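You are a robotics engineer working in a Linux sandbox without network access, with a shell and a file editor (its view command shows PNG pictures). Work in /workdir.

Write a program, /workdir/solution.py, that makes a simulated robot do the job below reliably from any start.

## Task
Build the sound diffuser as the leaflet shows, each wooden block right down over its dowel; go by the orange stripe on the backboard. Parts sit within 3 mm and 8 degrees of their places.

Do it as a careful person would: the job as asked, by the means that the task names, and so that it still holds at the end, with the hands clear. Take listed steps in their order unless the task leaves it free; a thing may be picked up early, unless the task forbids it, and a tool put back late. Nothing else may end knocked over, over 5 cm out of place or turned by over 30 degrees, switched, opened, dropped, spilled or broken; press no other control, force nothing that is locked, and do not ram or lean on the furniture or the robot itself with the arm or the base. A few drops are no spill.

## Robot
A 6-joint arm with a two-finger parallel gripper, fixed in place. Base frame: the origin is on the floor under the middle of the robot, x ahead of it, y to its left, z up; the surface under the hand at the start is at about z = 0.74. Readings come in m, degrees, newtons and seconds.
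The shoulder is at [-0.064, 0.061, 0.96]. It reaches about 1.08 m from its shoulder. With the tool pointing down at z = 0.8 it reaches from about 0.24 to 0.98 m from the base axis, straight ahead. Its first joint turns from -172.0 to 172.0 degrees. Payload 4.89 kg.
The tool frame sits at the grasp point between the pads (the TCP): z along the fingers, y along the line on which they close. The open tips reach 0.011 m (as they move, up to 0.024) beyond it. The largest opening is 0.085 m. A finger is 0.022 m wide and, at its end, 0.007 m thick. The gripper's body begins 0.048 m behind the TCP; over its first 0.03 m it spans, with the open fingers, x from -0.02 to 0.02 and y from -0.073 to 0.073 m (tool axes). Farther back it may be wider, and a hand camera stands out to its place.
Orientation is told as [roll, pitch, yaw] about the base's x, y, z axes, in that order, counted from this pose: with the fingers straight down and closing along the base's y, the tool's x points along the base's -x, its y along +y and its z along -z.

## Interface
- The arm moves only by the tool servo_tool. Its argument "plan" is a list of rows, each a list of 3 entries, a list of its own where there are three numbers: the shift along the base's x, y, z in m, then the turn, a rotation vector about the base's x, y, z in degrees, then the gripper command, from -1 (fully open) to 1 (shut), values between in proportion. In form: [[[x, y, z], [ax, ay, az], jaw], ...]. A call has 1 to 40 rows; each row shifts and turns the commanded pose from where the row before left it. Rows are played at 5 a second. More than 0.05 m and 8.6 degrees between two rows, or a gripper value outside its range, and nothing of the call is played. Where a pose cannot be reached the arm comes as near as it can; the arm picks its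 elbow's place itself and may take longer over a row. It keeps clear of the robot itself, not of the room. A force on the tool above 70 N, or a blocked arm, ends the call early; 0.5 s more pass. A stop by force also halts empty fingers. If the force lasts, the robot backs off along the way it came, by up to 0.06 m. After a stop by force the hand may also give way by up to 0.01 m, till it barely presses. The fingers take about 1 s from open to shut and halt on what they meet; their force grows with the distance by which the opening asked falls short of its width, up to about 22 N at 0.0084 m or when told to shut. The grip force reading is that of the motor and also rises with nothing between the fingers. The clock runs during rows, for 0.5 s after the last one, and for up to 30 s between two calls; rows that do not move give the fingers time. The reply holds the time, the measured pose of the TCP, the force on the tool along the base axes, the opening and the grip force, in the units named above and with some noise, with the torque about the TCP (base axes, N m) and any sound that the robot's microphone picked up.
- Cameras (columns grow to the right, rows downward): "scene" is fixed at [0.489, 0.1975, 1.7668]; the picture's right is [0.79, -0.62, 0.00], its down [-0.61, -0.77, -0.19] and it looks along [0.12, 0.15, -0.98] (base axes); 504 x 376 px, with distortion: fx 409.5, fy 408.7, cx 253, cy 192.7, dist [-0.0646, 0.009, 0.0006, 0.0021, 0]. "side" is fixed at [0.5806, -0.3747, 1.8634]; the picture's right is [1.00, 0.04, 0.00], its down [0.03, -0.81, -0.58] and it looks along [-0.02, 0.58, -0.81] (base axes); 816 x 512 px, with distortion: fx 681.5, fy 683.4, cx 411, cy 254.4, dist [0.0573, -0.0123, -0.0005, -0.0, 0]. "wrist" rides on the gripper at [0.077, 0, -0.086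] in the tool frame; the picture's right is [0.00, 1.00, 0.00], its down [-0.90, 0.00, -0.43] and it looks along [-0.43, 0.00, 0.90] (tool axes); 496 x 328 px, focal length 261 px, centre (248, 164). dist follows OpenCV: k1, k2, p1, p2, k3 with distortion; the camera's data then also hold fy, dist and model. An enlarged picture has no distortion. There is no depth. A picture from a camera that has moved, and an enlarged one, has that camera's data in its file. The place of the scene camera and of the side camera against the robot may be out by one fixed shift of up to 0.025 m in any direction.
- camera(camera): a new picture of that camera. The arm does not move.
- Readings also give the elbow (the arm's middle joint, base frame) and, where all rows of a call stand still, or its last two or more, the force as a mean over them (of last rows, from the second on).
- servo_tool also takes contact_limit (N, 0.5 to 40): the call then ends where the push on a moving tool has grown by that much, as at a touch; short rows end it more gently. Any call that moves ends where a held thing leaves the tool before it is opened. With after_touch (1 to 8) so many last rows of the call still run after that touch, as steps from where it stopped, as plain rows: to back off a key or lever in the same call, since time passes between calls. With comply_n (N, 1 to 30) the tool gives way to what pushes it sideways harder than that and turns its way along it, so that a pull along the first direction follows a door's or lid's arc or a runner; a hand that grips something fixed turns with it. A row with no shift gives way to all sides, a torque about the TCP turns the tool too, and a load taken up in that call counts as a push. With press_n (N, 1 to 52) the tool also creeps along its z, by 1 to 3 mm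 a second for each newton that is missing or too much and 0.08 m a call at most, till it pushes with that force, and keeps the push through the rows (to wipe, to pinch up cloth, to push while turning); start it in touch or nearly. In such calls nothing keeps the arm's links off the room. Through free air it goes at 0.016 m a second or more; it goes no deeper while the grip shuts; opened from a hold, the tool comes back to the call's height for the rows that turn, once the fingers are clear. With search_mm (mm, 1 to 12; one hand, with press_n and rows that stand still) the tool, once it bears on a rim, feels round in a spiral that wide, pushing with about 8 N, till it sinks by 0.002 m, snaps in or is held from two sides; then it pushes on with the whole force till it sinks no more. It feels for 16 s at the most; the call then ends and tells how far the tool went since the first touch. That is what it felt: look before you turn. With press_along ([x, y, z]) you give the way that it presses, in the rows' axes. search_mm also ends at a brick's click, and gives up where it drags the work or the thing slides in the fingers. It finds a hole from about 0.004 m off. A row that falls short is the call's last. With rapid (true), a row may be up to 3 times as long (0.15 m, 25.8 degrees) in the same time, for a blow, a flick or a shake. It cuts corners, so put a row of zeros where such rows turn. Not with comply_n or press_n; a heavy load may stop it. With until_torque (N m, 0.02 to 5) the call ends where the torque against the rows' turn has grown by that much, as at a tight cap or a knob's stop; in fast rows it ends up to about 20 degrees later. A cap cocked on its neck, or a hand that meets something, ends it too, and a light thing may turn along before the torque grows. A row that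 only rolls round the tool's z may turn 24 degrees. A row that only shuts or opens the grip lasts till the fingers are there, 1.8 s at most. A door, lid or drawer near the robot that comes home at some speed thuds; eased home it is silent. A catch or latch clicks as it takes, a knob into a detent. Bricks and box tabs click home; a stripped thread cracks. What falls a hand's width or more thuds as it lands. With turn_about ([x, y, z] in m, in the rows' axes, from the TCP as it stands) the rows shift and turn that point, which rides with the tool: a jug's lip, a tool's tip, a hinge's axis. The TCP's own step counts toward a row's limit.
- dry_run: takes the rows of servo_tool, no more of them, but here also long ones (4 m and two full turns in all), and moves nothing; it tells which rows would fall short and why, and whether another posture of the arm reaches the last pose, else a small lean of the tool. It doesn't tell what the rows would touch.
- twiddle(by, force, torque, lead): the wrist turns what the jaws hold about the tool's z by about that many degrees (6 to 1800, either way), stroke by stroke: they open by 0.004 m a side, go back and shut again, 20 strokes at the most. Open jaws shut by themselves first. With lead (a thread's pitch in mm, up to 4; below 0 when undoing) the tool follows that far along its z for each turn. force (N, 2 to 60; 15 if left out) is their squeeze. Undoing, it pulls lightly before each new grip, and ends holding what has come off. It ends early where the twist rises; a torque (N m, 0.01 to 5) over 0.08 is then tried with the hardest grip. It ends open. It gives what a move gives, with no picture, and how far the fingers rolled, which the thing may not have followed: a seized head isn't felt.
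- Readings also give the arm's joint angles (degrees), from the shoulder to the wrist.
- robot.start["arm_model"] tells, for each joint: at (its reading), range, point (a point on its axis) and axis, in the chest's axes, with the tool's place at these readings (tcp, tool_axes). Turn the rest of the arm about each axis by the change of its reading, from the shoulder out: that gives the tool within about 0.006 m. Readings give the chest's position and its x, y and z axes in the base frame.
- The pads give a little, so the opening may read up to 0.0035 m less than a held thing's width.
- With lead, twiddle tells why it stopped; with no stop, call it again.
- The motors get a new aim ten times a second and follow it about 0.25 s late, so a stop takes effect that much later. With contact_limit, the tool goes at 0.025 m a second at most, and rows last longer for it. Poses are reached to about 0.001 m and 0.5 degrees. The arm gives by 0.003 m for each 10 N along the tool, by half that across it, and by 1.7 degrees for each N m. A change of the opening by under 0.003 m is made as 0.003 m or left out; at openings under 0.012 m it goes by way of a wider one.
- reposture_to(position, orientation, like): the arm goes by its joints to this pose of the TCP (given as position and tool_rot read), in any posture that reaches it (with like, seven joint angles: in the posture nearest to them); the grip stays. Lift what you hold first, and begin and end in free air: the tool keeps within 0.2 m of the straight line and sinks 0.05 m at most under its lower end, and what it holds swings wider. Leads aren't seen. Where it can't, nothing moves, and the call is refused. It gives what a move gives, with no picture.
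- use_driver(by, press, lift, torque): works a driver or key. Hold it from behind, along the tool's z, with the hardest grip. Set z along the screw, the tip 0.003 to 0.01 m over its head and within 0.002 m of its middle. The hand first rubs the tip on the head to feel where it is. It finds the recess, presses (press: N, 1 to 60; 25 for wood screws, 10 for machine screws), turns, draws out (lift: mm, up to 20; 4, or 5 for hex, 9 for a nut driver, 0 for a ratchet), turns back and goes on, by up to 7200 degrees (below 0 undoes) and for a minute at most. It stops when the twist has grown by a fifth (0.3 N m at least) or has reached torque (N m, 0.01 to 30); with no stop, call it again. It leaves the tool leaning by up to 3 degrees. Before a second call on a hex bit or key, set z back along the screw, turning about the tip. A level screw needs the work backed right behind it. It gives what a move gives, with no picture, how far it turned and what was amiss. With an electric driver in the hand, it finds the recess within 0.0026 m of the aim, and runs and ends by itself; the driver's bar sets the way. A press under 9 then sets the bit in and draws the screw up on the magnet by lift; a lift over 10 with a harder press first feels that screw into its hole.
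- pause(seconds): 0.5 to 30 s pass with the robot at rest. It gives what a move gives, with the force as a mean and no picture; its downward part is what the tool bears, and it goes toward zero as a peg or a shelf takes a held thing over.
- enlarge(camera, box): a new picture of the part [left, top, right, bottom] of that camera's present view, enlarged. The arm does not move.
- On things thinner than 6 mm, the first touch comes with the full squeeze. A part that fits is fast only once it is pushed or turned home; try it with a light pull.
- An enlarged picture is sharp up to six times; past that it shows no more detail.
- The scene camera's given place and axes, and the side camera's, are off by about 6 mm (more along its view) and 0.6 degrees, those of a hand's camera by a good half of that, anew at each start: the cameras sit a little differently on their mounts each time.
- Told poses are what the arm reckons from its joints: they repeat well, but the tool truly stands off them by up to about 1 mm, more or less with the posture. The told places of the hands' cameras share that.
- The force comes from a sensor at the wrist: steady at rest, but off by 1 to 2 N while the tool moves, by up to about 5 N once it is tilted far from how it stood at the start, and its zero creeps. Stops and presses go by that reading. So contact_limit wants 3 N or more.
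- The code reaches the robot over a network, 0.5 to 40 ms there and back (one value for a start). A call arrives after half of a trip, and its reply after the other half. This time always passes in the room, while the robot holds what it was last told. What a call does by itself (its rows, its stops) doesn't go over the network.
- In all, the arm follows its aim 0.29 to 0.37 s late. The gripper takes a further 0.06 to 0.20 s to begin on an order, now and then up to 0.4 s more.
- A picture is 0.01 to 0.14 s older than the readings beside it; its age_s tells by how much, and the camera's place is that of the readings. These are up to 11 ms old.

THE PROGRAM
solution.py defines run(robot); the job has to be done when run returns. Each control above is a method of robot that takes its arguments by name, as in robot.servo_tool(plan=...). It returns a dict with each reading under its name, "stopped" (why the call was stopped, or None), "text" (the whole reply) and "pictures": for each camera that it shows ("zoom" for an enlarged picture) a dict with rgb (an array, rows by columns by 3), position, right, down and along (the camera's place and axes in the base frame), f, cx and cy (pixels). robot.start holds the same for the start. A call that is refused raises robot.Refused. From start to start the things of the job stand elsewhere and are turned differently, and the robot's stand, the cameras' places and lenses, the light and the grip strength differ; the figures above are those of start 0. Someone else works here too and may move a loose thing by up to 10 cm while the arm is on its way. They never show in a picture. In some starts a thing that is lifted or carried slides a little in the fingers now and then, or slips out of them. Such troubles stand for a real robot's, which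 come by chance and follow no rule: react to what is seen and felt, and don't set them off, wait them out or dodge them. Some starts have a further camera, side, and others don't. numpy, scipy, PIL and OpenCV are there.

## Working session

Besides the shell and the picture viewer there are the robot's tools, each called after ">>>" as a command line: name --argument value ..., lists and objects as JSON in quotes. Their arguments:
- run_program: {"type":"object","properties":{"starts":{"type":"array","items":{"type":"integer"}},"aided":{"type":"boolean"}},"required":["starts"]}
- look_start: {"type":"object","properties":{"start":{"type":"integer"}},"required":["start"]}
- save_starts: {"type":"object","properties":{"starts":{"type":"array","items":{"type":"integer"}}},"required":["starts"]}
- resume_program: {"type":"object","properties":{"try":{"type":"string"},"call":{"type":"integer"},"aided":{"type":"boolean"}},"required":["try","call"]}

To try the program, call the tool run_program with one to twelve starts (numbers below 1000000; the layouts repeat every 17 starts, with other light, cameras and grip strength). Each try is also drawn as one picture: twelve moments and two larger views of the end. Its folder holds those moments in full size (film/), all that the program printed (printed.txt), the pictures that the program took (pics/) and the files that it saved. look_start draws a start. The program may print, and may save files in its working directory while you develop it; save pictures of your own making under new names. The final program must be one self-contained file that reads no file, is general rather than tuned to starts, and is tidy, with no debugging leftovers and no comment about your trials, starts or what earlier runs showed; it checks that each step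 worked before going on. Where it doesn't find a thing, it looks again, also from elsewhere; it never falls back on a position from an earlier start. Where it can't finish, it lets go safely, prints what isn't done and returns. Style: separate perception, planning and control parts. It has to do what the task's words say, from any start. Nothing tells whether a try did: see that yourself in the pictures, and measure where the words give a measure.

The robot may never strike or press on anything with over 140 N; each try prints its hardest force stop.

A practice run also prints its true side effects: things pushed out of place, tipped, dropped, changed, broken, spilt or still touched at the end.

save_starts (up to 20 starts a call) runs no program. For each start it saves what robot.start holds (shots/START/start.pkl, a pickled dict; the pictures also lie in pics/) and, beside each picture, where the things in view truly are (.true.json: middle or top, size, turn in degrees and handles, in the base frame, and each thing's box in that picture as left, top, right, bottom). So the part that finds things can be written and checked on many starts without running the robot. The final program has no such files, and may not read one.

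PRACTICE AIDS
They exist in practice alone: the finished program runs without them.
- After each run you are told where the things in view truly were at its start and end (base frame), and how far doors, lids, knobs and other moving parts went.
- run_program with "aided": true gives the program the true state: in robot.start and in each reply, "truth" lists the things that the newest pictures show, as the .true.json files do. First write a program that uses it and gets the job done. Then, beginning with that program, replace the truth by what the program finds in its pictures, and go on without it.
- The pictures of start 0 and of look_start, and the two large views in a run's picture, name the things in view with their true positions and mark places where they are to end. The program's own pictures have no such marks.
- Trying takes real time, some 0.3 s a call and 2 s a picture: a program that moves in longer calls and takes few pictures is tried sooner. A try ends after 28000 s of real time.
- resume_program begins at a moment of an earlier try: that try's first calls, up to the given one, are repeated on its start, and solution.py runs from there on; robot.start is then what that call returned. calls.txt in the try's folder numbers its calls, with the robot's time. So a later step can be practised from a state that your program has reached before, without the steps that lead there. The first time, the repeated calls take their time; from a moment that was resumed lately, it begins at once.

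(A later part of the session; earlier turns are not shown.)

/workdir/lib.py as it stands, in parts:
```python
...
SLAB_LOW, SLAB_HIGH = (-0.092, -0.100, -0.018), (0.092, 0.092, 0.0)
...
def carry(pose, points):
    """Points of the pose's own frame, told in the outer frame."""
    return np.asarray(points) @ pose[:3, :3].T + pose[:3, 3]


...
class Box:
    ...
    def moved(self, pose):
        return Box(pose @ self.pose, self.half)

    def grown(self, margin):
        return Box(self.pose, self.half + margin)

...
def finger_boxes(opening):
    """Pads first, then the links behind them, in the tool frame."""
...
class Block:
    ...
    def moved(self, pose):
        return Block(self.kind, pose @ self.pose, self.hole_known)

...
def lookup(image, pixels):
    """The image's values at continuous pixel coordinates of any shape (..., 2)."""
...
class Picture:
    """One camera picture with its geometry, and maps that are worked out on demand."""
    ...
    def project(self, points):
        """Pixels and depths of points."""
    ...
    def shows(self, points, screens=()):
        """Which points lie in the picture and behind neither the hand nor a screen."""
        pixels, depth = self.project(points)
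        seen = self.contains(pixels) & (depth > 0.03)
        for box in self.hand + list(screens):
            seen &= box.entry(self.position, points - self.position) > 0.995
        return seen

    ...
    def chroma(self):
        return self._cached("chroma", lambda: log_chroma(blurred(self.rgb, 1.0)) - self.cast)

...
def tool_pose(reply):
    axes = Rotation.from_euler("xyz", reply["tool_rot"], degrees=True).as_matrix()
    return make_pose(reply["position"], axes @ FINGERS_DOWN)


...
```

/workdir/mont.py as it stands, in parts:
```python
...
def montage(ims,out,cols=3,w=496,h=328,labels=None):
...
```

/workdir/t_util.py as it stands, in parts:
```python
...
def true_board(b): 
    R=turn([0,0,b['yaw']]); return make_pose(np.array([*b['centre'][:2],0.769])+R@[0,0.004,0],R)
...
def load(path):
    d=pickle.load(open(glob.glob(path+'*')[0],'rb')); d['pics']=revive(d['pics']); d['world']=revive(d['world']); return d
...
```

```bash
cd /workdir; cat src/i_job.py src/z_debug.py src/z_drop.py; cat ed.py summ.py t_util.py
```

```text
# ======================================================================================
# The job
# ======================================================================================

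MOST_ROUNDS = 70  # of taking a block, putting it somewhere, or looking again
RETRY_OFFSETS = 0.001 * np.array([(0, 0), (0, 0), (0.8, 0), (-0.8, 0), (0, 0.8), (0, -0.8)])


class Job:
    def __init__(self, robot):
        self.world = World()
        self.hand = Hand(robot)
        self.eyes = Eyes(robot, self.hand, self.world)
        self.navigator = Navigator(Kinematics(robot.start), self.world)
        self.planner = Planner(self.navigator, self.world)
        self.given_up = set()  # kinds of which no further block can be had

    # ---- getting about ----

    def rise(self, low=False):
        """Goes straight up, slowly at first: to the height of travel, or only till a held block is free."""
        hand = self.hand
        top = self.navigator.raised(hand.pose, self.world.held)
        top = self.navigator.lowered([top])[0] if low else top
        height = top[2, 3] - hand.height
        if height > 0.002:
            slow = [shifted(hand.pose, UP * z) for z in (0.004, 0.01, 0.018, 0.03, 0.045) if z < height]
            hand.move(slow + [top], step=0.02)

    def travel(self, goal):
        self.rise()
        if not is_near(self.hand.pose, goal, 0.002, 1.0):
            self.hand.move(self.navigator.route(self.hand.pose, goal))

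    def carry_over(self, tool):
        """Takes the held block to above a pose of the tool, no higher than it has to go."""
        navigator, held = self.navigator, self.world.held
        start = navigator.raised(self.hand.pose, held)
        self.hand.move(navigator.lowered([start] + navigator.route(start, navigator.raised(tool, held))))

    def pictures_from(self, views, box=None):
        for view in views:
            self.travel(view)
            yield self.eyes.picture(box)

    # ---- looking ----

    def board_guesses(self):
        """From the room's cameras first, then from the wrist's all over the table."""
        for camera in self.eyes.room_cameras:
            yield self.eyes.guess_board(self.eyes.room_picture(camera))
        for picture in self.pictures_from(self.navigator.search_views()):
            yield self.eyes.guess_board(picture)

    def find_board(self):
        world = self.world
        for guess in self.board_guesses():
            if guess is None:
                continue
            for _ in range(2):
                point = guess[:3, 3]
                views = self.navigator.views([(point, 0.42, self.navigator.azimuth(point), 10)])
                guess = next(map(self.eyes.guess_board, self.pictures_from(views)), None)
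                if guess is None:
                    break
                world.board = guess
                pictures = self.pictures_from(self.navigator.calibration_views(), world.slab().grown(0.02))
                if self.eyes.calibrate(list(pictures)):
                    return True
            world.board = None
        return False

    def read_plan(self):
        """Reads the leaflet till two readings agree, the second from close in front of it."""
        for picture in self.pictures_from(self.navigator.leaflet_views()):
            first = read_leaflet(picture)
            if first is None:
                continue
            self.world.leaflet = Box.between(SHEET_LOW, SHEET_HIGH).moved(first.pose).grown(0.015)
            views = self.navigator.views([(first.pose[:3, 3], 0.33, heading(first.pose[:3, 1]), -25)])
            panel = Box(first.pose, np.array([0.085, 0.085, 0.0]))
            second = next(map(read_leaflet, self.pictures_from(views, panel)), None)
            DEBUG("leaflet", first, second)
            if second and second.plan == first.plan:
                self.world.plan = second.plan
                self.world.leaflet = Box.between(SHEET_LOW, SHEET_HIGH).moved(second.pose)
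                return True
        return False

    def survey(self):
        """Looks the table over for the backboard and all blocks, more widely if any is missing."""
        world, navigator = self.world, self.navigator
        if world.mat is None:
            point = world.board[:3, 3]
            views = navigator.views((point, 0.48, navigator.azimuth(point) + yaw, 10) for yaw in (-25, 35))
            world.mat = find_mat(list(self.pictures_from(views)), world)
        pictures = []
        for wide in (False, True):
            pictures += self.pictures_from(navigator.survey_views(wide))
            nearest = sorted(pictures, key=lambda picture: np.linalg.norm(picture.position - world.board[:3, 3]))
            if not self.eyes.update_board(nearest[:6], spread=0.2):
                continue
            self.eyes.take_stock(pictures)
            world.mat = find_mat(pictures, world)
            DEBUG("survey", pictures)
            if not any(world.missing(kind) for kind in KINDS if kind not in self.given_up):
                break
        for block in world.loose:
            self.look_for_hole(block)

    def look_for_hole(self, block):
        if block.tilt > 45 and not block.hole_known:
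            for picture in self.pictures_from(self.navigator.end_views(block), block.box.grown(0.015)):
                self.eyes.find_hole(block, [picture])
                if block.hole_known:
                    return

    def inspect(self):
        """Checks all seated blocks from above. Tells whether they are as believed."""
        pictures = list(self.pictures_from(self.navigator.board_views(), self.world.slab().grown(0.05)))
        if not self.eyes.update_board(pictures, spread=0.2):
            raise Setback("the backboard isn't where it was")
        count = len(self.world.seated)
        self.eyes.check_seated(list(self.world.seated), pictures)
        return len(self.world.seated) == count

    # ---- handling a block ----

    def fetch(self, grasp):
        """Takes a block up, looking at it on the way down to it."""
        hand, world, block = self.hand, self.world, grasp.block
        self.travel(self.navigator.raised(grasp.tool, way=grasp.way))
        hand.set_opening(grasp.opening)
        if not self.eyes.all_in_place(self.eyes.picture()):
            raise Setback("a block isn't where it was")
        tips = carry(grasp.tool, UP * tip_reach(grasp.opening))
        over = block.box.corners()[:, 2].max() - tips[2] + 0.016
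        if hand.height - grasp.tool[2, 3] > over + 0.003:
            if not hand.feel([shifted(grasp.tool, grasp.way * over)], limit=8, step=0.005):
                raise Setback("the hand met something on its way down")
        believed = block.pose
        if not self.eyes.update_block(block):
            raise Setback("the block isn't where it was")
        tool = block.pose @ inverse(believed) @ grasp.tool
        if not is_near(tool, grasp.tool, 0.003, 4.0):
            return
        if not hand.feel([shifted(tool, grasp.way * (over - 0.006)), tool], limit=7, step=0.003):
            raise Setback("the fingers met something")
        hand.set_opening(0.0)
        if not hand.grips_block:
            hand.set_opening(grasp.opening)
            raise Setback("the fingers didn't close on the block")
        world.loose.remove(block)
        world.held = Block(block.kind, inverse(hand.pose) @ tool @ grasp.held.pose)

    def measure_held(self):
        if not self.hand.grips_block:
            raise Setback("the block has left the fingers")
        if not self.eyes.update_held():
            raise Setback("the block doesn't show in the fingers")

    def held_block(self):
        return self.world.held.moved(self.hand.pose)

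    def let_go(self):
        self.hand.set_opening(RELEASE_OPENING)
        self.world.held = None

    def deliver(self, due):
        """Takes the held block to its dowel, or to where it can be taken better."""
        self.rise(low=True)
        self.measure_held()
        held, here = self.world.held, self.hand.pose[:3, 3]
        placement = self.planner.placement(held, due, here) or self.planner.letting_go(held, here)
        if placement is None:
            raise Setback("there is no place for the block")
        self.carry_over(placement.tool(held))
        picture = self.eyes.picture()
        if not self.eyes.all_in_place(picture):
            raise Setback("a block isn't where it was")
        if placement.cell is None:
            self.set_down(placement)
        else:
            self.seat(placement, picture)

    def set_down(self, placement):
        hand, world = self.hand, self.world
        self.measure_held()
        tool = placement.tool(world.held)
        if not np.isfinite(self.planner.leaving_cost(placement.block, world.held, world.obstacles(), 0.0)):
            return
        hand.move([shifted(tool, UP * max(hand.height - tool[2, 3], 0.012))], step=0.01)
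        if hand.feel([shifted(tool, UP * 0.008)], limit=8, step=0.005):
            hand.feel([shifted(tool, -UP * 0.002)], limit=4, step=0.001)
        self.measure_held()
        if self.held_block().centre[2] > placement.block.centre[2] + 0.006:
            raise Setback("the block met something on its way down")
        world.loose.append(self.held_block())
        self.let_go()
        self.rise()

    def line_up(self, placement, offset):
        """Brings the held block to an offset from its seat. Tells whether the hand has room there."""
        hand, world = self.hand, self.world
        on_board = inverse(world.board) @ placement.block.pose
        for _ in range(4):
            self.measure_held()
            if not self.eyes.update_board([self.eyes.picture()], spread=0.02):
                raise Setback("the backboard isn't where it was")
            placement.block = Block(world.held.kind, world.board @ on_board)
            obstacles = world.obstacles(but=placement.cell)
            if not np.isfinite(self.planner.leaving_cost(placement.block, world.held, obstacles, 0.0)):
                return False
            goal = placement.block.moved(make_pose(offset))
            miss = (self.held_block().box.corners() - goal.box.corners())[CORNERS[:, 2] < 0]
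            DEBUG("lineup", miss)
            if np.abs(miss[:, :2]).max() < 0.0005 and np.abs(miss[:, 2]).max() < 0.002:
                break
            hand.move([shifted(placement.tool(world.held), offset)], step=0.01)
        return True

    def height_over(self, placement):
        self.measure_held()
        return self.held_block().foot[2] - placement.block.foot[2]

    def lower_onto_dowel(self, placement, offsets):
        """Lowers the lined-up block, and presses if its hole's rim catches. Tells if it is on."""
        hand = self.hand
        tool = shifted(hand.pose, -offsets[0] + UP * (placement.block.foot + offsets[0] - self.held_block().foot)[2])
        if len(offsets) == 1 or hand.feel([shifted(tool, offset) for offset in offsets[1:]], limit=5):
            hand.feel([shifted(tool, -UP * 0.0008)], limit=10)
        height = self.height_over(placement)
        DEBUG("lowered", height)
        if 0.0022 < height < DOWEL_HEIGHT + 0.0003:
            hand.press_down(14)
            height = self.height_over(placement)
            DEBUG("pressed", height)
        return height < DOWEL_HEIGHT / 2

    def seat(self, placement, picture):
        hand, world = self.hand, self.world
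        board = world.board
        if not self.eyes.update_board([picture], spread=0.02):
            raise Setback("the backboard isn't where it was")
        placement.block = placement.block.moved(world.board @ inverse(board))
        self.measure_held()
        for retry in RETRY_OFFSETS:
            offsets = [offset + np.r_[retry, 0.0] for offset in self.planner.descent(placement)]
            over = shifted(placement.tool(world.held), offsets[0])
            if over[2, 3] < hand.height - 0.01:
                if not hand.feel([shifted(over, UP * (hand.height - over[2, 3] - 0.005)), over], 8, 0.005):
                    raise Setback("the block met something on its way down")
            else:
                hand.move([shifted(hand.pose, UP * (over[2, 3] - hand.height))], step=0.006)
            if not self.line_up(placement, offsets[0]):
                return
            if self.lower_onto_dowel(placement, offsets):
                self.let_go()
                world.seated[placement.cell] = placement.block.kind
                self.rise()
                self.eyes.check_seated([placement.cell], [self.eyes.picture(placement.block.box.grown(0.02))])
                return
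        self.deliver(due=None)
        raise Setback("the block didn't go over its dowel")

    # ---- the whole ----

    def due_kind(self):
        """The kind of the leaflet's first step that isn't finished."""
        return next((kind for kind in KINDS if self.world.open_cells(kind) and kind not in self.given_up), None)

    def step(self):
        """Does the next thing. Tells whether anything is left to do."""
        world, due = self.world, self.due_kind()
        if world.held:
            self.deliver(due)
        elif due is None:
            return not self.inspect()
        else:
            self.rise()
            grasp = self.planner.next_grasp(due)
            if grasp is None:
                self.survey()
                grasp = self.planner.next_grasp(due)
            if grasp is None:
                self.given_up.add(due)
            else:
                self.fetch(grasp)
        return True

    def recover(self):
        """Backs off upward, opens empty fingers and looks at everything again."""
        hand = self.hand
        if self.world.held and not hand.grips_block:
            self.world.held = None
        self.rise()
        if not self.world.held:
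            hand.set_opening(FULL_OPENING)
        self.survey()

    def build(self):
        shaken = True
        for _ in range(MOST_ROUNDS):
            try:
                if shaken:
                    self.recover()
                    shaken = False
                if not self.step():
                    return
            except Setback as setback:
                print(f"Looking again, since {setback}.")
                shaken = True

    def withdraw(self):
        """Puts down what is still held, at the worst on whatever is below, and takes the hand clear."""
        hand, world = self.hand, self.world
        for _ in range(3):
            if world.held and hand.grips_block:
                with contextlib.suppress(Setback):
                    self.deliver(due=None)
        if world.held and hand.grips_block:
            hand.feel([shifted(hand.pose, UP * (world.table_z - hand.height))], limit=4)
            self.let_go()
        world.held = None
        with contextlib.suppress(Setback):
            self.rise()
        hand.set_opening(FULL_OPENING)

    def report(self):
        world = self.world
        if world.board is None:
            print("Not done: the backboard wasn't found.")
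        elif not world.plan:
            print("Not done: the leaflet couldn't be read.")
        elif len(world.seated) < len(CELLS):
            left = [f"{len(world.open_cells(kind))} {kind}" for kind in KINDS if world.open_cells(kind)]
            print(f"Not done: these blocks aren't on their dowels: {', '.join(left)}.")
        else:
            print("Done: all blocks are down on their dowels as the leaflet shows.")


def run(robot):
    job = Job(robot)
    try:
        if job.find_board() and job.read_plan():
            job.build()
    except (Setback, robot.Refused) as trouble:
        print(f"Stopping, since {trouble}.")
    job.withdraw()
    job.report()


# ---------------- debug (not in the final program) ----------------
import pickle, time, sys
np.set_printoptions(precision=2, suppress=True, linewidth=220)
_LOG = open("dbg.txt", "w"); _J = {}; _N = {"calls": 0, "dump": 0}; _RECENT = []
def _p(*a): print(f"[{_N['calls']}]", *a, file=_LOG, flush=True)
def _strip(p):
    q = copy.copy(p); q.rgb = p.rgb.astype(np.uint8); q._maps = {}; return q
_HELD = []
def _plain(o):
    if isinstance(o, (Box, Block, World, Picture)): return (type(o).__name__, {k: _plain(v) for k, v in vars(o).items()})
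    if isinstance(o, list): return [_plain(v) for v in o]
    return o
def _dump(tag, pics):
    _N["dump"] += 1
    plain = _plain
    if _N["dump"] > 24: return
    j = _J["job"]
    pickle.dump(dict(pics=plain([_strip(p) for p in pics]), world=plain(j.world), tool=j.hand.pose, truth=_J.get("all"), start=_J["start"]), open(f"d{_N['dump']:02d}_{tag}.pkl", "wb"))
    _p("dump", _N["dump"], tag)
def _near(block):
    T = [t for t in _J.get("all", []) if "block" in t["name"]]
    if not T: return ""
    t = min(T, key=lambda t: np.linalg.norm(block.centre - t["centre"]))
    return f"err{(block.centre - t['centre']) * 1000} tilt{t.get('tilt', 0)}"
def DEBUG(tag, *a):
    j = _J["job"]; w = j.world
    if tag == "seed": _p(f"seed {a[0]} {a[1]*1000} v{a[2]:.2f} m{a[4]:.2f} tilt{a[3].tilt:.0f}", _near(a[3]))
    elif tag == "hole":
        if a[4] > 0.07: _p(f"hole {a[0].kind} tilt{a[0].tilt:.0f} end{a[1]} facing{a[2]:.2f} size{a[3]:.1f} darker{a[4]:.2f}")
    elif tag == "residual":
        if np.linalg.norm(a[0]) > 2.2: _p("residual", *a)
    elif tag == "calib": _p(f"calib {a[0]:.2f}")
    elif tag == "mount": _p("mount", a[0][:3, 3] * 1000, turn_vector(a[0][:3, :3]), "board", a[1][:3, 3] * 1000, f"{heading(a[1][:3,0]):.2f} miss {a[2]:.2f}")
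    elif tag == "board": _p(f"board m{a[1]:.2f} moved", (a[0] - w.board)[:2, 3] * 1000, f"{wrap(heading(a[0][:3,0]) - heading(w.board[:3,0])):.2f}")
    elif tag == "held":
        _HELD.append((_N["calls"], w.held.kind, w.held.pose, a[0].pose, a[1], _plain(_strip(a[2])), _plain(a[3]))) if len(_HELD) < 120 else 0
        _p(f"held m{a[1]:.2f}", a[0].centre * 1000, turn_vector(a[0].pose[:3, :3] @ FINGERS_DOWN), "change", (a[0].centre - w.held.centre) * 1000)
    elif tag == "block": _p(f"block m{a[2]:.2f} change", (a[1].centre - a[0].centre) * 1000, turn_vector(a[1].pose[:3, :3] @ a[0].pose[:3, :3].T))
    elif tag == "gone": _p("gone", a[0].kind, a[0].centre, a[1:], _near(a[0]))
    elif tag == "seated": _p("seated", a[0], f"m{a[2]:.2f} shown{a[3]:.2f}", np.array(misfit(a[1], w.seat(a[0]))) * [1000, 1000, 1, 1])
    elif tag == "plan":
        g = a[0]
        _p("plan none" if g is None else f"PLAN {g.block.kind} {g.block.centre*1000} tilt{g.block.tilt:.0f} pitch{angle_between(g.held.pose[:3,2], -UP):.0f} open{g.opening} cost{a[1]:.1f} cpu{time.process_time():.0f}")
    elif tag == "leaflet": _p("leaflet", [(r and (round(r.doubt, 2), "".join(r.plan[c][0] for c in CELLS))) for r in a])
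    elif tag == "survey":
        _p("survey: missing", [w.missing(k) for k in KINDS], "mat", w.mat.half * 2000, f"{heading(w.mat.pose[:3,0]):.0f} cpu{time.process_time():.0f}")
        for b in w.loose:
            if _near(b) and len(w.seated) == 0 or b.tilt > 3: _p("   ", b.kind, b.centre * 1000, f"tilt{b.tilt:.0f}", _near(b))
        _dump("survey", a[0])
    elif tag == "lineup": _p("lineup", a[0].mean(0) * 1000, f"max {np.abs(a[0][:, :2]).max()*1000:.2f}")
    elif tag in ("lowered", "pressed"): _p(tag, f"{a[0]*1000:.1f}", j.hand.force)
    else: _p(tag, *a)
class _Spy:
    def __init__(s, r): s._r = r; s.start = r.start; s.Refused = r.Refused
    def __getattr__(s, name):
        f = getattr(s._r, name)
        def call(**k):
            r = f(**k); _N["calls"] += 1; _J["text"] = r.get("text")
            if r.get("truth"):
                old = [t for t in _J.get("all", []) if all(np.linalg.norm(np.subtract(t["centre"], u["centre"])) > 0.02 for u in r["truth"])]
                _J["all"] = r["truth"] + old
            if r.get("stopped"): _p("STOPPED", r["stopped"].replace("the force on the tool changed by as much as was asked; the commanded pose now lies on the row's line, as far along as the tool got", "contact")[:150], r["position"], r["contact_force"], r["torque"], r["width"])
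            return r
        return call
_init, _picture, _sinit, _run = Job.__init__, Eyes.picture, Setback.__init__, run
def _i(s, robot): _J["job"] = s; _init(s, robot)
def _pic(s, *a, **k):
    p = _picture(s, *a, **k); _RECENT.append(p); del _RECENT[:-4]; return p
def _s(s, text): _sinit(s, text); _p("SETBACK", text); _dump("setback", _RECENT)
Job.__init__, Eyes.picture, Setback.__init__ = _i, _pic, _s
def run(robot):
    _J["start"] = {k: v for k, v in robot.start.items() if k != "pictures"}
    try: _run(_Spy(robot))
    finally: pickle.dump(_HELD, open("held.pkl", "wb")); _p(f"END cpu{time.process_time():.0f}")

_DROP = np.random.default_rng(int(time.time() * 1000) % 2**32); _carry, _play = Job.carry_over, Hand._play
def _c(s, tool):
    if _DROP.random() < 0.33 and _N.setdefault("drops", 0) < 7:
        _N["drops"] += 1
        def play(h, rows, **k):
            Hand._play = _play
            n = int(_DROP.integers(1, max(len(rows) - 3, 2))); h.jaw = -0.15
            _p("FORCED DROP", s.world.held.kind, n, len(rows))
            _play(h, rows[:n] + [[r[0], r[1], h.jaw] for r in rows[n:n + 3]] + h._rows(4))
            raise Setback("dropped on purpose")
        Hand._play = play
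    _carry(s, tool)
Job.carry_over = _c
def sub(f,a,b,n=1):
    s=open(f).read(); assert s.count(a)>=1,(f,a); open(f,'w').write(s.replace(a,b) if n==0 else s.replace(a,b,n))
def swap(f,start,end,new):
    s=open(f).read(); i=s.index(start); j=s.index(end,i) if end else len(s); open(f,'w').write(s[:i]+new+s[j:])
A,B,C,D,E_,F,G,H,I,Z=[f'src/{x}.py' for x in('a_geometry','b_vision','c_find','d_leaflet','e_blocks','f_eyes','g_planning','h_control','i_job','z_debug')]
import sys,glob,re
for d in sorted(glob.glob('runs/'+sys.argv[1]+'*')):
    T=open(d+'/dbg.txt').read().split('\n')
    g=lambda pat:[m for l in T for m in re.findall(pat,l)]
    f=lambda v:' '.join(v)
    print('==',d,T[-2]); 
    print(' mount',f(g(r'mount (.*) board')),'| calib min',min(g(r'calib (\S+)') or ['-']))
    print(' lowered',f(g(r'(?:lowered|(?=pressed)) ?(pressed \S+|\S+)')).replace('pressed ','P'))
    m=sorted(map(float,g(r'board m(\S+)'))); print(' board merits',m[:6],'held',sorted(map(float,g(r'held m(\S+)')))[:4],'block',sorted(map(float,g(r'block m(\d\S+)')))[:4])
    print(' pitches',f(g(r'pitch(\d+)')))
    n=0
    for l in T:
        if re.search('SETBACK(?! dropped)|STOPPED(?!.*contact)|missing (?!.0, 0, 0, 0)|residual|plan none|FORCED',l) and n<int(sys.argv[2] if len(sys.argv)>2 else 14): print('  ',l[:190]); n+=1
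from lib import *
from data import *
from mont import montage
np.set_printoptions(precision=2,suppress=True,linewidth=200)
def true_board(b): 
    R=turn([0,0,b['yaw']]); return make_pose(np.array([*b['centre'][:2],0.769])+R@[0,0.004,0],R)
def kind_of(t): return KINDS[int(round(t['size'][2]/0.025))-1]
def mkpic(l,mount=np.eye(4),cast=(0,0)):
    tool=make_pose(l['p'],l['R'])
    p=Picture(l['pic'],[b.grown(0.001).moved(tool) for b in finger_boxes(l['width'])] if l['cam']=='wrist' else [],cast)
    if l['cam']=='wrist': p.pose=p.pose@mount
    return p
def draw(p,boxes,scale=1,col=(0,255,0),im=None):
    if im is None: im=cv2.resize(np.clip(p.rgb,0,255).astype(np.uint8),None,fx=scale,fy=scale,interpolation=cv2.INTER_CUBIC)
    for b in boxes:
        u,d=p.project(b.corners()); u=u*scale-0.5
        if d.min()<0.01: continue
        eye=carry(inverse(b.pose),p.position)
        for i in range(8):
            for j in range(i):
                df=CORNERS[i]!=CORNERS[j]
                if df.sum()==1 and ((eye*CORNERS[i]>b.half)&~df).any():
                    cv2.line(im,tuple(int(v) for v in np.clip(u[i]*16,-1e6,1e6)),tuple(int(v) for v in np.clip(u[j]*16,-1e6,1e6)),col,1,cv2.LINE_AA,4)
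    return im
CAL=pickle.load(open('cal.pkl','rb'))
def revive(o):
    if isinstance(o,tuple) and len(o)==2 and isinstance(o[0],str) and o[0] in('Box','Block','World','Picture'):
        c=globals()[o[0]]; x=c.__new__(c); x.__dict__.update({k:revive(v) for k,v in o[1].items()})
        if o[0]=='Picture': x.rgb=x.rgb.astype(np.float32)
        return x
    if isinstance(o,list): return [revive(v) for v in o]
    return o
def load(path):
    d=pickle.load(open(glob.glob(path+'*')[0],'rb')); d['pics']=revive(d['pics']); d['world']=revive(d['world']); return d
def show(d,idx=None,cols=3,out='v/m.png'):
    w=d['world']; ims=[]
    idx=range(len(d['pics'])) if idx is None else idx
    for i in idx:
        p=d['pics'][i]; im=draw(p,w.block_boxes()+[w.slab()]+([w.mat] if w.mat else [])+([w.leaflet] if w.leaflet else [])+([w.held.box.moved(d['tool'])] if w.held else []))
        ims.append(im)
    montage(ims,out,cols=cols,labels=list(idx))
```

```bash
cd /workdir; ls shots | tr '\n' ' '; cat data.py; ls runs | tail -12; ls runs/014_start24 runs/014_start24/pics | head -80; df -h . | tail -1
```

```text
0 1 10 11 12 13 14 15 16 2 3 4 5 6 7 8 9 import glob,pickle,os,numpy as np
def runs(pat='runs/00[78]*'):
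    for d in sorted(glob.glob(pat)):
        if os.path.exists(d+'/log.pkl'): yield d[5:],pickle.load(open(d+'/log.pkl','rb'))
def truth(L):
    T={}
    for l in L:
        for t in l['truth'] or []: T[tuple(t['centre'])]=t
    T=list(T.values())
    return [t for t in T if 'board' in t['name']][0],[t for t in T if 'block' in t['name']]
013_start15
013_start16
013_start18
013_start19
013_start3
013_start6
014_start17
014_start20
014_start21
014_start24
014_start29
014_start30
runs/014_start24:
calls.txt
dbg.txt
film
film.png
held.pkl
pics
printed.txt
solution.py

runs/014_start24/pics:
000_scene.json
000_scene.png
000_side.json
000_side.png
000_wrist.json
000_wrist.png
001_scene.json
001_scene.png
004_wrist.json
004_wrist.png
007_zoom.json
007_zoom.png
009_zoom.json
009_zoom.png
012_zoom.json
012_zoom.png
014_zoom.json
014_zoom.png
017_zoom.json
017_zoom.png
019_zoom.json
019_zoom.png
022_zoom.json
022_zoom.png
024_zoom.json
024_zoom.png
027_zoom.json
027_zoom.png
030_wrist.json
030_wrist.png
032_zoom.json
032_zoom.png
035_zoom.json
035_zoom.png
037_zoom.json
037_zoom.png
040_zoom.json
040_zoom.png
042_zoom.json
042_zoom.png
045_zoom.json
045_zoom.png
047_zoom.json
047_zoom.png
050_zoom.json
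050_zoom.png
052_zoom.json
052_zoom.png
053_side.json
053_side.png
056_wrist.json
056_wrist.png
059_zoom.json
059_zoom.png
061_zoom.json
061_zoom.png
064_zoom.json
064_zoom.png
066_zoom.json
066_zoom.png
069_zoom.json
069_zoom.png
071_zoom.json
071_zoom.png
074_zoom.json
074_zoom.png
076_zoom.json
076_zoom.png
079_zoom.json
/dev/vda        252G  3.6G   78G   5% /
```

>>> save_starts --starts '[17,18,19,20,21,22,23,24,25,26,27,28,29,30,31,32,33,34,35,36]'

```text
shots/17: start.pkl, pics/000_scene.true.json, pics/000_wrist.true.json, pics/000_side.true.json
shots/18: start.pkl, pics/000_scene.true.json, pics/000_wrist.true.json, pics/000_side.true.json
shots/19: start.pkl, pics/000_scene.true.json, pics/000_wrist.true.json, pics/000_side.true.json
shots/20: start.pkl, pics/000_scene.true.json, pics/000_wrist.true.json, pics/000_side.true.json
shots/21: start.pkl, pics/000_scene.true.json, pics/000_wrist.true.json, pics/000_side.true.json
shots/22: start.pkl, pics/000_scene.true.json, pics/000_wrist.true.json, pics/000_side.true.json
shots/23: start.pkl, pics/000_scene.true.json, pics/000_wrist.true.json, pics/000_side.true.json
shots/24: start.pkl, pics/000_scene.true.json, pics/000_wrist.true.json, pics/000_side.true.json
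shots/25: start.pkl, pics/000_scene.true.json, pics/000_wrist.true.json, pics/000_side.true.json
shots/26: start.pkl, pics/000_scene.true.json, pics/000_wrist.true.json, pics/000_side.true.json
shots/27: start.pkl, pics/000_scene.true.json, pics/000_wrist.true.json, pics/000_side.true.json
shots/28: start.pkl, pics/000_scene.true.json, pics/000_wrist.true.json, pics/000_side.true.json
shots/29: start.pkl, pics/000_scene.true.json, pics/000_wrist.true.json, pics/000_side.true.json
shots/30: start.pkl, pics/000_scene.true.json, pics/000_wrist.true.json, pics/000_side.true.json
shots/31: start.pkl, pics/000_scene.true.json, pics/000_wrist.true.json, pics/000_side.true.json
shots/32: start.pkl, pics/000_scene.true.json, pics/000_wrist.true.json, pics/000_side.true.json
shots/33: start.pkl, pics/000_scene.true.json, pics/000_wrist.true.json, pics/000_side.true.json
shots/34: start.pkl, pics/000_scene.true.json, pics/000_wrist.true.json, pics/000_side.true.json
shots/35: start.pkl, pics/000_scene.true.json, pics/000_wrist.true.json, pics/000_side.true.json
shots/36: start.pkl, pics/000_scene.true.json, pics/000_wrist.true.json, pics/000_side.true.json
```

>>> save_starts --starts '[37,38,39,40,41,42,43,44,45,46,47,48,49,50,51,52,53,54,55,56]'

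```text
shots/37: start.pkl, pics/000_scene.true.json, pics/000_wrist.true.json, pics/000_side.true.json
shots/38: start.pkl, pics/000_scene.true.json, pics/000_wrist.true.json, pics/000_side.true.json
shots/39: start.pkl, pics/000_scene.true.json, pics/000_wrist.true.json, pics/000_side.true.json
shots/40: start.pkl, pics/000_scene.true.json, pics/000_wrist.true.json, pics/000_side.true.json
shots/41: start.pkl, pics/000_scene.true.json, pics/000_wrist.true.json, pics/000_side.true.json
shots/42: start.pkl, pics/000_scene.true.json, pics/000_wrist.true.json, pics/000_side.true.json
shots/43: start.pkl, pics/000_scene.true.json, pics/000_wrist.true.json, pics/000_side.true.json
shots/44: start.pkl, pics/000_scene.true.json, pics/000_wrist.true.json, pics/000_side.true.json
shots/45: start.pkl, pics/000_scene.true.json, pics/000_wrist.true.json, pics/000_side.true.json
shots/46: start.pkl, pics/000_scene.true.json, pics/000_wrist.true.json, pics/000_side.true.json
shots/47: start.pkl, pics/000_scene.true.json, pics/000_wrist.true.json, pics/000_side.true.json
shots/48: start.pkl, pics/000_scene.true.json, pics/000_wrist.true.json, pics/000_side.true.json
shots/49: start.pkl, pics/000_scene.true.json, pics/000_wrist.true.json, pics/000_side.true.json
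shots/50: start.pkl, pics/000_scene.true.json, pics/000_wrist.true.json, pics/000_side.true.json
shots/51: start.pkl, pics/000_scene.true.json, pics/000_wrist.true.json, pics/000_side.true.json
shots/52: start.pkl, pics/000_scene.true.json, pics/000_wrist.true.json, pics/000_side.true.json
shots/53: start.pkl, pics/000_scene.true.json, pics/000_wrist.true.json, pics/000_side.true.json
shots/54: start.pkl, pics/000_scene.true.json, pics/000_wrist.true.json, pics/000_side.true.json
shots/55: start.pkl, pics/000_scene.true.json, pics/000_wrist.true.json, pics/000_side.true.json
shots/56: start.pkl, pics/000_scene.true.json, pics/000_wrist.true.json, pics/000_side.true.json
```

>>> save_starts --starts '[57,58,59,60,61,62,63,64,65,66,67,68,69,70,71,72,73,74,75,76]'

```text
shots/57: start.pkl, pics/000_scene.true.json, pics/000_wrist.true.json, pics/000_side.true.json
shots/58: start.pkl, pics/000_scene.true.json, pics/000_wrist.true.json, pics/000_side.true.json
shots/59: start.pkl, pics/000_scene.true.json, pics/000_wrist.true.json, pics/000_side.true.json
shots/60: start.pkl, pics/000_scene.true.json, pics/000_wrist.true.json, pics/000_side.true.json
shots/61: start.pkl, pics/000_scene.true.json, pics/000_wrist.true.json, pics/000_side.true.json
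shots/62: start.pkl, pics/000_scene.true.json, pics/000_wrist.true.json, pics/000_side.true.json
shots/63: start.pkl, pics/000_scene.true.json, pics/000_wrist.true.json, pics/000_side.true.json
shots/64: start.pkl, pics/000_scene.true.json, pics/000_wrist.true.json, pics/000_side.true.json
shots/65: start.pkl, pics/000_scene.true.json, pics/000_wrist.true.json, pics/000_side.true.json
shots/66: start.pkl, pics/000_scene.true.json, pics/000_wrist.true.json, pics/000_side.true.json
shots/67: start.pkl, pics/000_scene.true.json, pics/000_wrist.true.json, pics/000_side.true.json
shots/68: start.pkl, pics/000_scene.true.json, pics/000_wrist.true.json, pics/000_side.true.json
shots/69: start.pkl, pics/000_scene.true.json, pics/000_wrist.true.json, pics/000_side.true.json
shots/70: start.pkl, pics/000_scene.true.json, pics/000_wrist.true.json, pics/000_side.true.json
shots/71: start.pkl, pics/000_scene.true.json, pics/000_wrist.true.json, pics/000_side.true.json
shots/72: start.pkl, pics/000_scene.true.json, pics/000_wrist.true.json, pics/000_side.true.json
shots/73: start.pkl, pics/000_scene.true.json, pics/000_wrist.true.json, pics/000_side.true.json
shots/74: start.pkl, pics/000_scene.true.json, pics/000_wrist.true.json, pics/000_side.true.json
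shots/75: start.pkl, pics/000_scene.true.json, pics/000_wrist.true.json, pics/000_side.true.json
shots/76: start.pkl, pics/000_scene.true.json, pics/000_wrist.true.json, pics/000_side.true.json
```

```bash
cd /workdir; cat mont.py; ls shots/24 shots/24/pics; python3 -c "
import json;print(json.dumps(json.load(open('shots/24/pics/000_scene.true.json')))[:1200])"
```

```text
import sys,pickle,numpy as np
from PIL import Image,ImageDraw
def montage(ims,out,cols=3,w=496,h=328,labels=None):
    rows=(len(ims)+cols-1)//cols
    M=Image.new('RGB',(cols*w,rows*h))
    for k,a in enumerate(ims):
        im=Image.fromarray(np.ascontiguousarray(a)) if isinstance(a,np.ndarray) else a.convert('RGB')
        s=min(w/im.width,h/im.height); im=im.resize((int(im.width*s),int(im.height*s)),Image.LANCZOS)
        ImageDraw.Draw(im).text((4,4),str(labels[k] if labels else k),fill=(255,255,0))
        M.paste(im,((k%cols)*w,(k//cols)*h))
    M.save(out)
if __name__=='__main__':
    L=pickle.load(open(sys.argv[1]+'/log.pkl','rb'))
    idx=[int(x) for x in sys.argv[2].split(',')] if len(sys.argv)>2 else range(len(L))
    montage([L[i]['pic']['rgb'] for i in idx],'v/m.png',cols=int(sys.argv[3]) if len(sys.argv)>3 else 3,labels=list(idx))
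shots/24:
pics
start.pkl

shots/24/pics:
000_scene.json
000_scene.png
000_scene.true.json
000_side.json
000_side.png
000_side.true.json
000_wrist.json
000_wrist.png
000_wrist.true.json
{"time_s": 0.0, "things": [{"name": "diffuser backboard", "centre": [0.693, 0.482, 0.766], "size": [0.184, 0.192, 0.03], "yaw": -45.0, "tilt": 0, "foot_top_z": [0.751, 0.781], "box": [158, 159, 272, 269]}, {"name": "diffuser block", "centre": [0.51, 0.516, 0.763], "size": [0.038, 0.038, 0.025], "yaw": 114.0, "tilt": 0, "foot_top_z": [0.751, 0.776], "box": [179, 277, 202, 301]}, {"name": "diffuser block", "centre": [0.814, 0.314, 0.763], "size": [0.038, 0.038, 0.025], "yaw": 15.0, "tilt": 0, "foot_top_z": [0.751, 0.776], "box": [280, 158, 300, 179]}, {"name": "diffuser block", "centre": [0.834, 0.221, 0.763], "size": [0.038, 0.038, 0.025], "yaw": -147.0, "tilt": 0, "foot_top_z": [0.751, 0.776], "box": [317, 151, 341, 175]}, {"name": "diffuser block", "centre": [0.452, 0.644, 0.776], "size": [0.038, 0.038, 0.05], "yaw": -127.0, "tilt": 0, "foot_top_z": [0.751, 0.801], "box": [110, 296, 141, 325]}, {"name": "diffuser block", "centre": [0.488, 0.601, 0.763], "size": [0.038, 0.038, 0.025], "yaw": -47.0, "tilt": 0, "foot_top_z": [0.751, 0.776], "box": [136, 283, 163, 310]}, {"name": "diffuser block", "centre": [0.705, 0.212, 0.759], "size": [0.038, 0.038, 0.05], "yaw": 66.0, "tilt": 90, 
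```

```bash
cd /workdir; cat > t_casts.py <<'E'
from lib import *
import pickle,glob,json
from mont import montage
ims=[];lab=[]
for s in range(17,77):
    st=pickle.load(open(f'shots/{s}/start.pkl','rb'))
    ims.append(st['pictures']['wrist']['rgb']); lab.append(s)
montage(ims,'v/m.png',cols=10,w=186,h=123,labels=lab)
E
python3 t_casts.py
```

```text
(no output)
```

View /workdir/v/m.png

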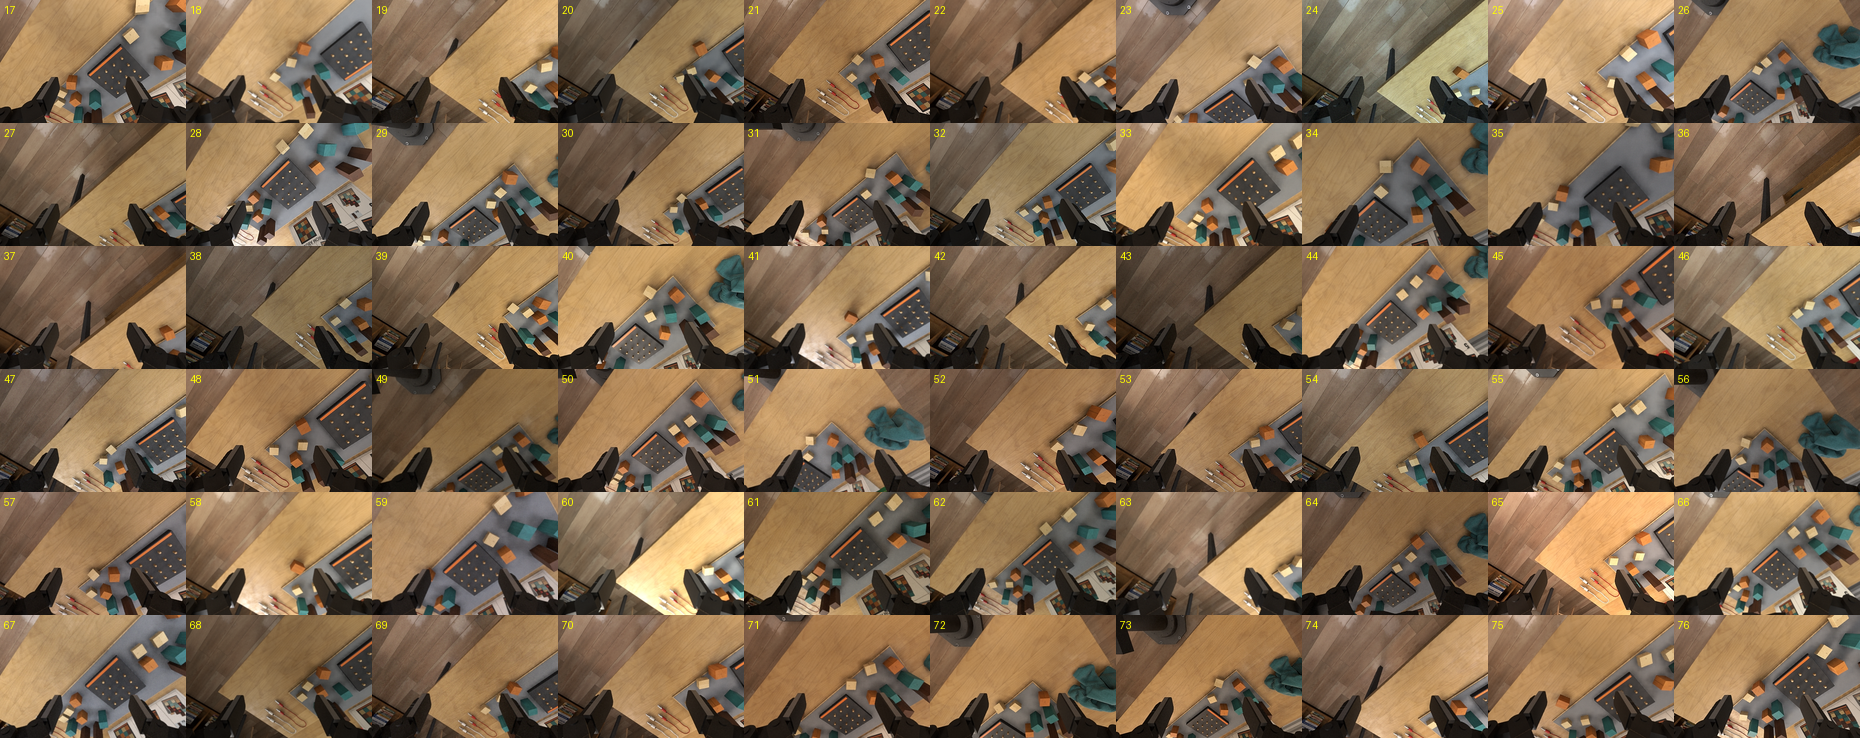

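```bash
cd /workdir
cat > t_casts.py <<'E'
from lib import *
from t_util import true_board
import pickle,glob,json
np.set_printoptions(precision=2,suppress=True,linewidth=200)
out={}
for s in range(0,77):
    st=pickle.load(open(f'shots/{s}/start.pkl','rb'))
    T=json.load(open(f'shots/{s}/pics/000_scene.true.json'))['things']
    b=[t for t in T if 'board' in t['name']]
    if not b: print(s,'no board'); continue
    B=true_board(b[0]); row=[]
    for cam,shot in st['pictures'].items():
        p=Picture(shot,[x.grown(.003).moved(tool_pose(st)) for x in finger_boxes(0.085)] if cam=='wrist' else [])
        ring = np.array([[x, y, SLAB_LOW[2]] for x in np.linspace(-0.115, 0.115, 12) for y in (-0.115, 0.11)])
        pts = carry(B, np.concatenate([ring, ring[:, [1, 0, 2]]])); pts=pts[p.shows(pts)]
        g=carry(B,[(x,y,0) for x in(-.04,0,.04) for y in (-.04,0,.04)]); g=g[p.shows(g)]
        if len(pts)>8 and len(g):
            c=np.median(lookup(p.chroma(),p.project(pts)[0]),0); c2=np.median(lookup(p.chroma(),p.project(g)[0]),0)
            out.setdefault(cam,[]).append(np.r_[s,c,c2,np.median(lookup(p.rgb,p.project(pts)[0]))])
for cam,v in out.items():
    v=np.array(v); print(cam,len(v),'mean',v[:,1:].mean(0),'sd',v[:,1:].std(0),'min',v[:,1:].min(0),'max',v[:,1:].max(0))
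    print(v[np.argsort(-np.linalg.norm(v[:,1:3],axis=1))[:4]])
E
python3 t_casts.py; cat runs/014_start24/dbg.txt | head -30
```

```text
scene 77 mean [  0.02  -0.01   0.03  -0.02 103.1 ] sd [ 0.04  0.03  0.06  0.04 13.97] min [-0.07 -0.09 -0.25 -0.13 77.03] max [  0.15   0.07   0.16   0.14 144.23]
[[ 10.     0.15  -0.09   0.16  -0.1  109.34]
 [ 76.     0.11  -0.06   0.13  -0.13  80.4 ]
 [ 43.     0.09  -0.06   0.11  -0.08  98.61]
 [ 31.     0.08  -0.06   0.1   -0.08  95.6 ]]
wrist 55 mean [  0.02  -0.01   0.04  -0.03 106.17] sd [ 0.03  0.03  0.04  0.04 16.71] min [-0.05 -0.09 -0.04 -0.16 72.66] max [  0.09   0.05   0.16   0.04 143.72]
[[ 73.     0.09  -0.09   0.16  -0.16 105.28]
 [ 71.     0.09  -0.06   0.11  -0.07  97.75]
 [ 72.     0.07  -0.07   0.08  -0.09 102.66]
 [ 61.     0.04  -0.07   0.05  -0.07  81.54]]
side 77 mean [  0.02  -0.01   0.06  -0.06 107.97] sd [ 0.03  0.04  0.05  0.08 16.84] min [-0.08 -0.11 -0.02 -0.35 75.74] max [  0.11   0.07   0.22   0.05 157.95]
[[ 76.     0.11  -0.1    0.13  -0.11 122.04]
 [ 55.     0.08  -0.11   0.08  -0.1  127.7 ]
 [  9.     0.08  -0.08   0.14  -0.16  99.28]
 [ 45.    -0.08   0.05   0.01  -0.07  98.05]]
[21] calib 0.43
[21] calib 0.38
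[21] calib 0.44
[21] calib 0.38
[21] calib 0.31
[21] calib 0.52
[21] calib 0.36
[21] calib 0.41
[21] calib 0.32
[41] calib 0.41
[41] calib 0.37
[41] calib 0.51
[41] calib 0.42
[41] calib 0.31
[41] calib 0.39
[41] calib 0.37
[41] calib 0.41
[41] calib 0.31
[62] calib 0.41
[62] calib 0.37
[62] calib 0.45
[62] calib 0.37
[62] calib 0.31
[62] calib 0.38
[62] calib 0.36
[62] calib 0.40
[62] calib 0.31
[82] calib 0.41
[82] calib 0.37
[82] calib 0.40
```

```bash
cd /workdir; cat > t_24.py <<'E'
from lib import *
import json,glob,sys
from PIL import Image
np.set_printoptions(precision=2,suppress=True,linewidth=200)
def pic(f):
    d=json.load(open(f[:-4]+'.json')); d['rgb']=np.array(Image.open(f).convert('RGB')); 
    return d
fs=sorted(glob.glob('runs/014_start24/pics/*.png'))
print(json.load(open(fs[5][:-4]+'.json')))
E
python3 t_24.py
```

```text
{'position': [0.6773, 0.5059, 1.053], 'right': [0.7346, 0.6785, 0.0002], 'down': [0.6533, -0.7073, 0.27], 'along': [0.1834, -0.1982, -0.9628], 'f': 386.7, 'cx': 259.9, 'cy': 243.4, 'age_s': 0.091}
```

```bash
cd /workdir; cat > t_24.py <<'E'
from lib import *
from t_util import true_board
import json,glob,sys
from PIL import Image
np.set_printoptions(precision=2,suppress=True,linewidth=200)
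def pic(f):
    d=json.load(open(f[:-4]+'.json')); d['rgb']=np.array(Image.open(f).convert('RGB')); 
    return Picture(d)
fs=sorted(glob.glob('runs/014_start24/pics/*.png'))
T=json.load(open('shots/24/pics/000_scene.true.json'))['things']; B=true_board(T[0])
for f in fs[:16]:
    p=pic(f)
    ring = np.array([[x, y, SLAB_LOW[2]] for x in np.linspace(-0.115, 0.115, 12) for y in (-0.115, 0.11)])
    pts = carry(B, np.concatenate([ring, ring[:, [1, 0, 2]]])); pts=pts[p.shows(pts)]
    g=carry(B,[(x,y,0) for x in(-.04,0,.04) for y in (-.04,0,.04)]); g=g[p.shows(g)]
    if len(pts)>8 and len(g):
        print(f[-14:],np.median(lookup(p.chroma(),p.project(pts)[0]),0),np.median(lookup(p.chroma(),p.project(g)[0]),0),np.median(lookup(p.rgb,p.project(pts)[0]),0))
E
python3 t_24.py
```

```text
/000_scene.png [-0.05  0.03] [-0.03  0.01] [ 96.79 101.9  104.39]
s/000_side.png [ 0.01 -0.01] [ 0.19 -0.29] [95.25 84.55 76.2 ]
/001_scene.png [-0.05  0.02] [-0.03  0.01] [ 97.11 102.4  104.77]
/004_wrist.png [-0.18  0.08] [-0.16  0.08] [103.31 124.26 134.33]
s/007_zoom.png [-0.18  0.08] [-0.16  0.07] [116.22 139.54 151.91]
s/009_zoom.png [-0.18  0.08] [-0.16  0.07] [111.23 133.25 143.51]
s/012_zoom.png [-0.18  0.08] [-0.16  0.06] [130.55 157.15 171.  ]
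s/014_zoom.png [-0.18  0.08] [-0.16  0.07] [124.75 151.94 164.71]
s/017_zoom.png [-0.18  0.08] [-0.16  0.07] [120.44 146.38 156.9 ]
s/019_zoom.png [-0.18  0.08] [-0.17  0.07] [128.4  155.57 167.74]
s/022_zoom.png [-0.18  0.08] [-0.16  0.07] [124.08 150.41 162.44]
s/024_zoom.png [-0.18  0.08] [-0.17  0.07] [113.76 137.61 146.22]
s/027_zoom.png [-0.18  0.08] [-0.16  0.07] [117.28 142.86 155.37]
/030_wrist.png [-0.18  0.08] [-0.16  0.07] [117.9  140.73 153.01]
s/032_zoom.png [-0.18  0.08] [-0.16  0.07] [119.82 143.6  155.49]
```

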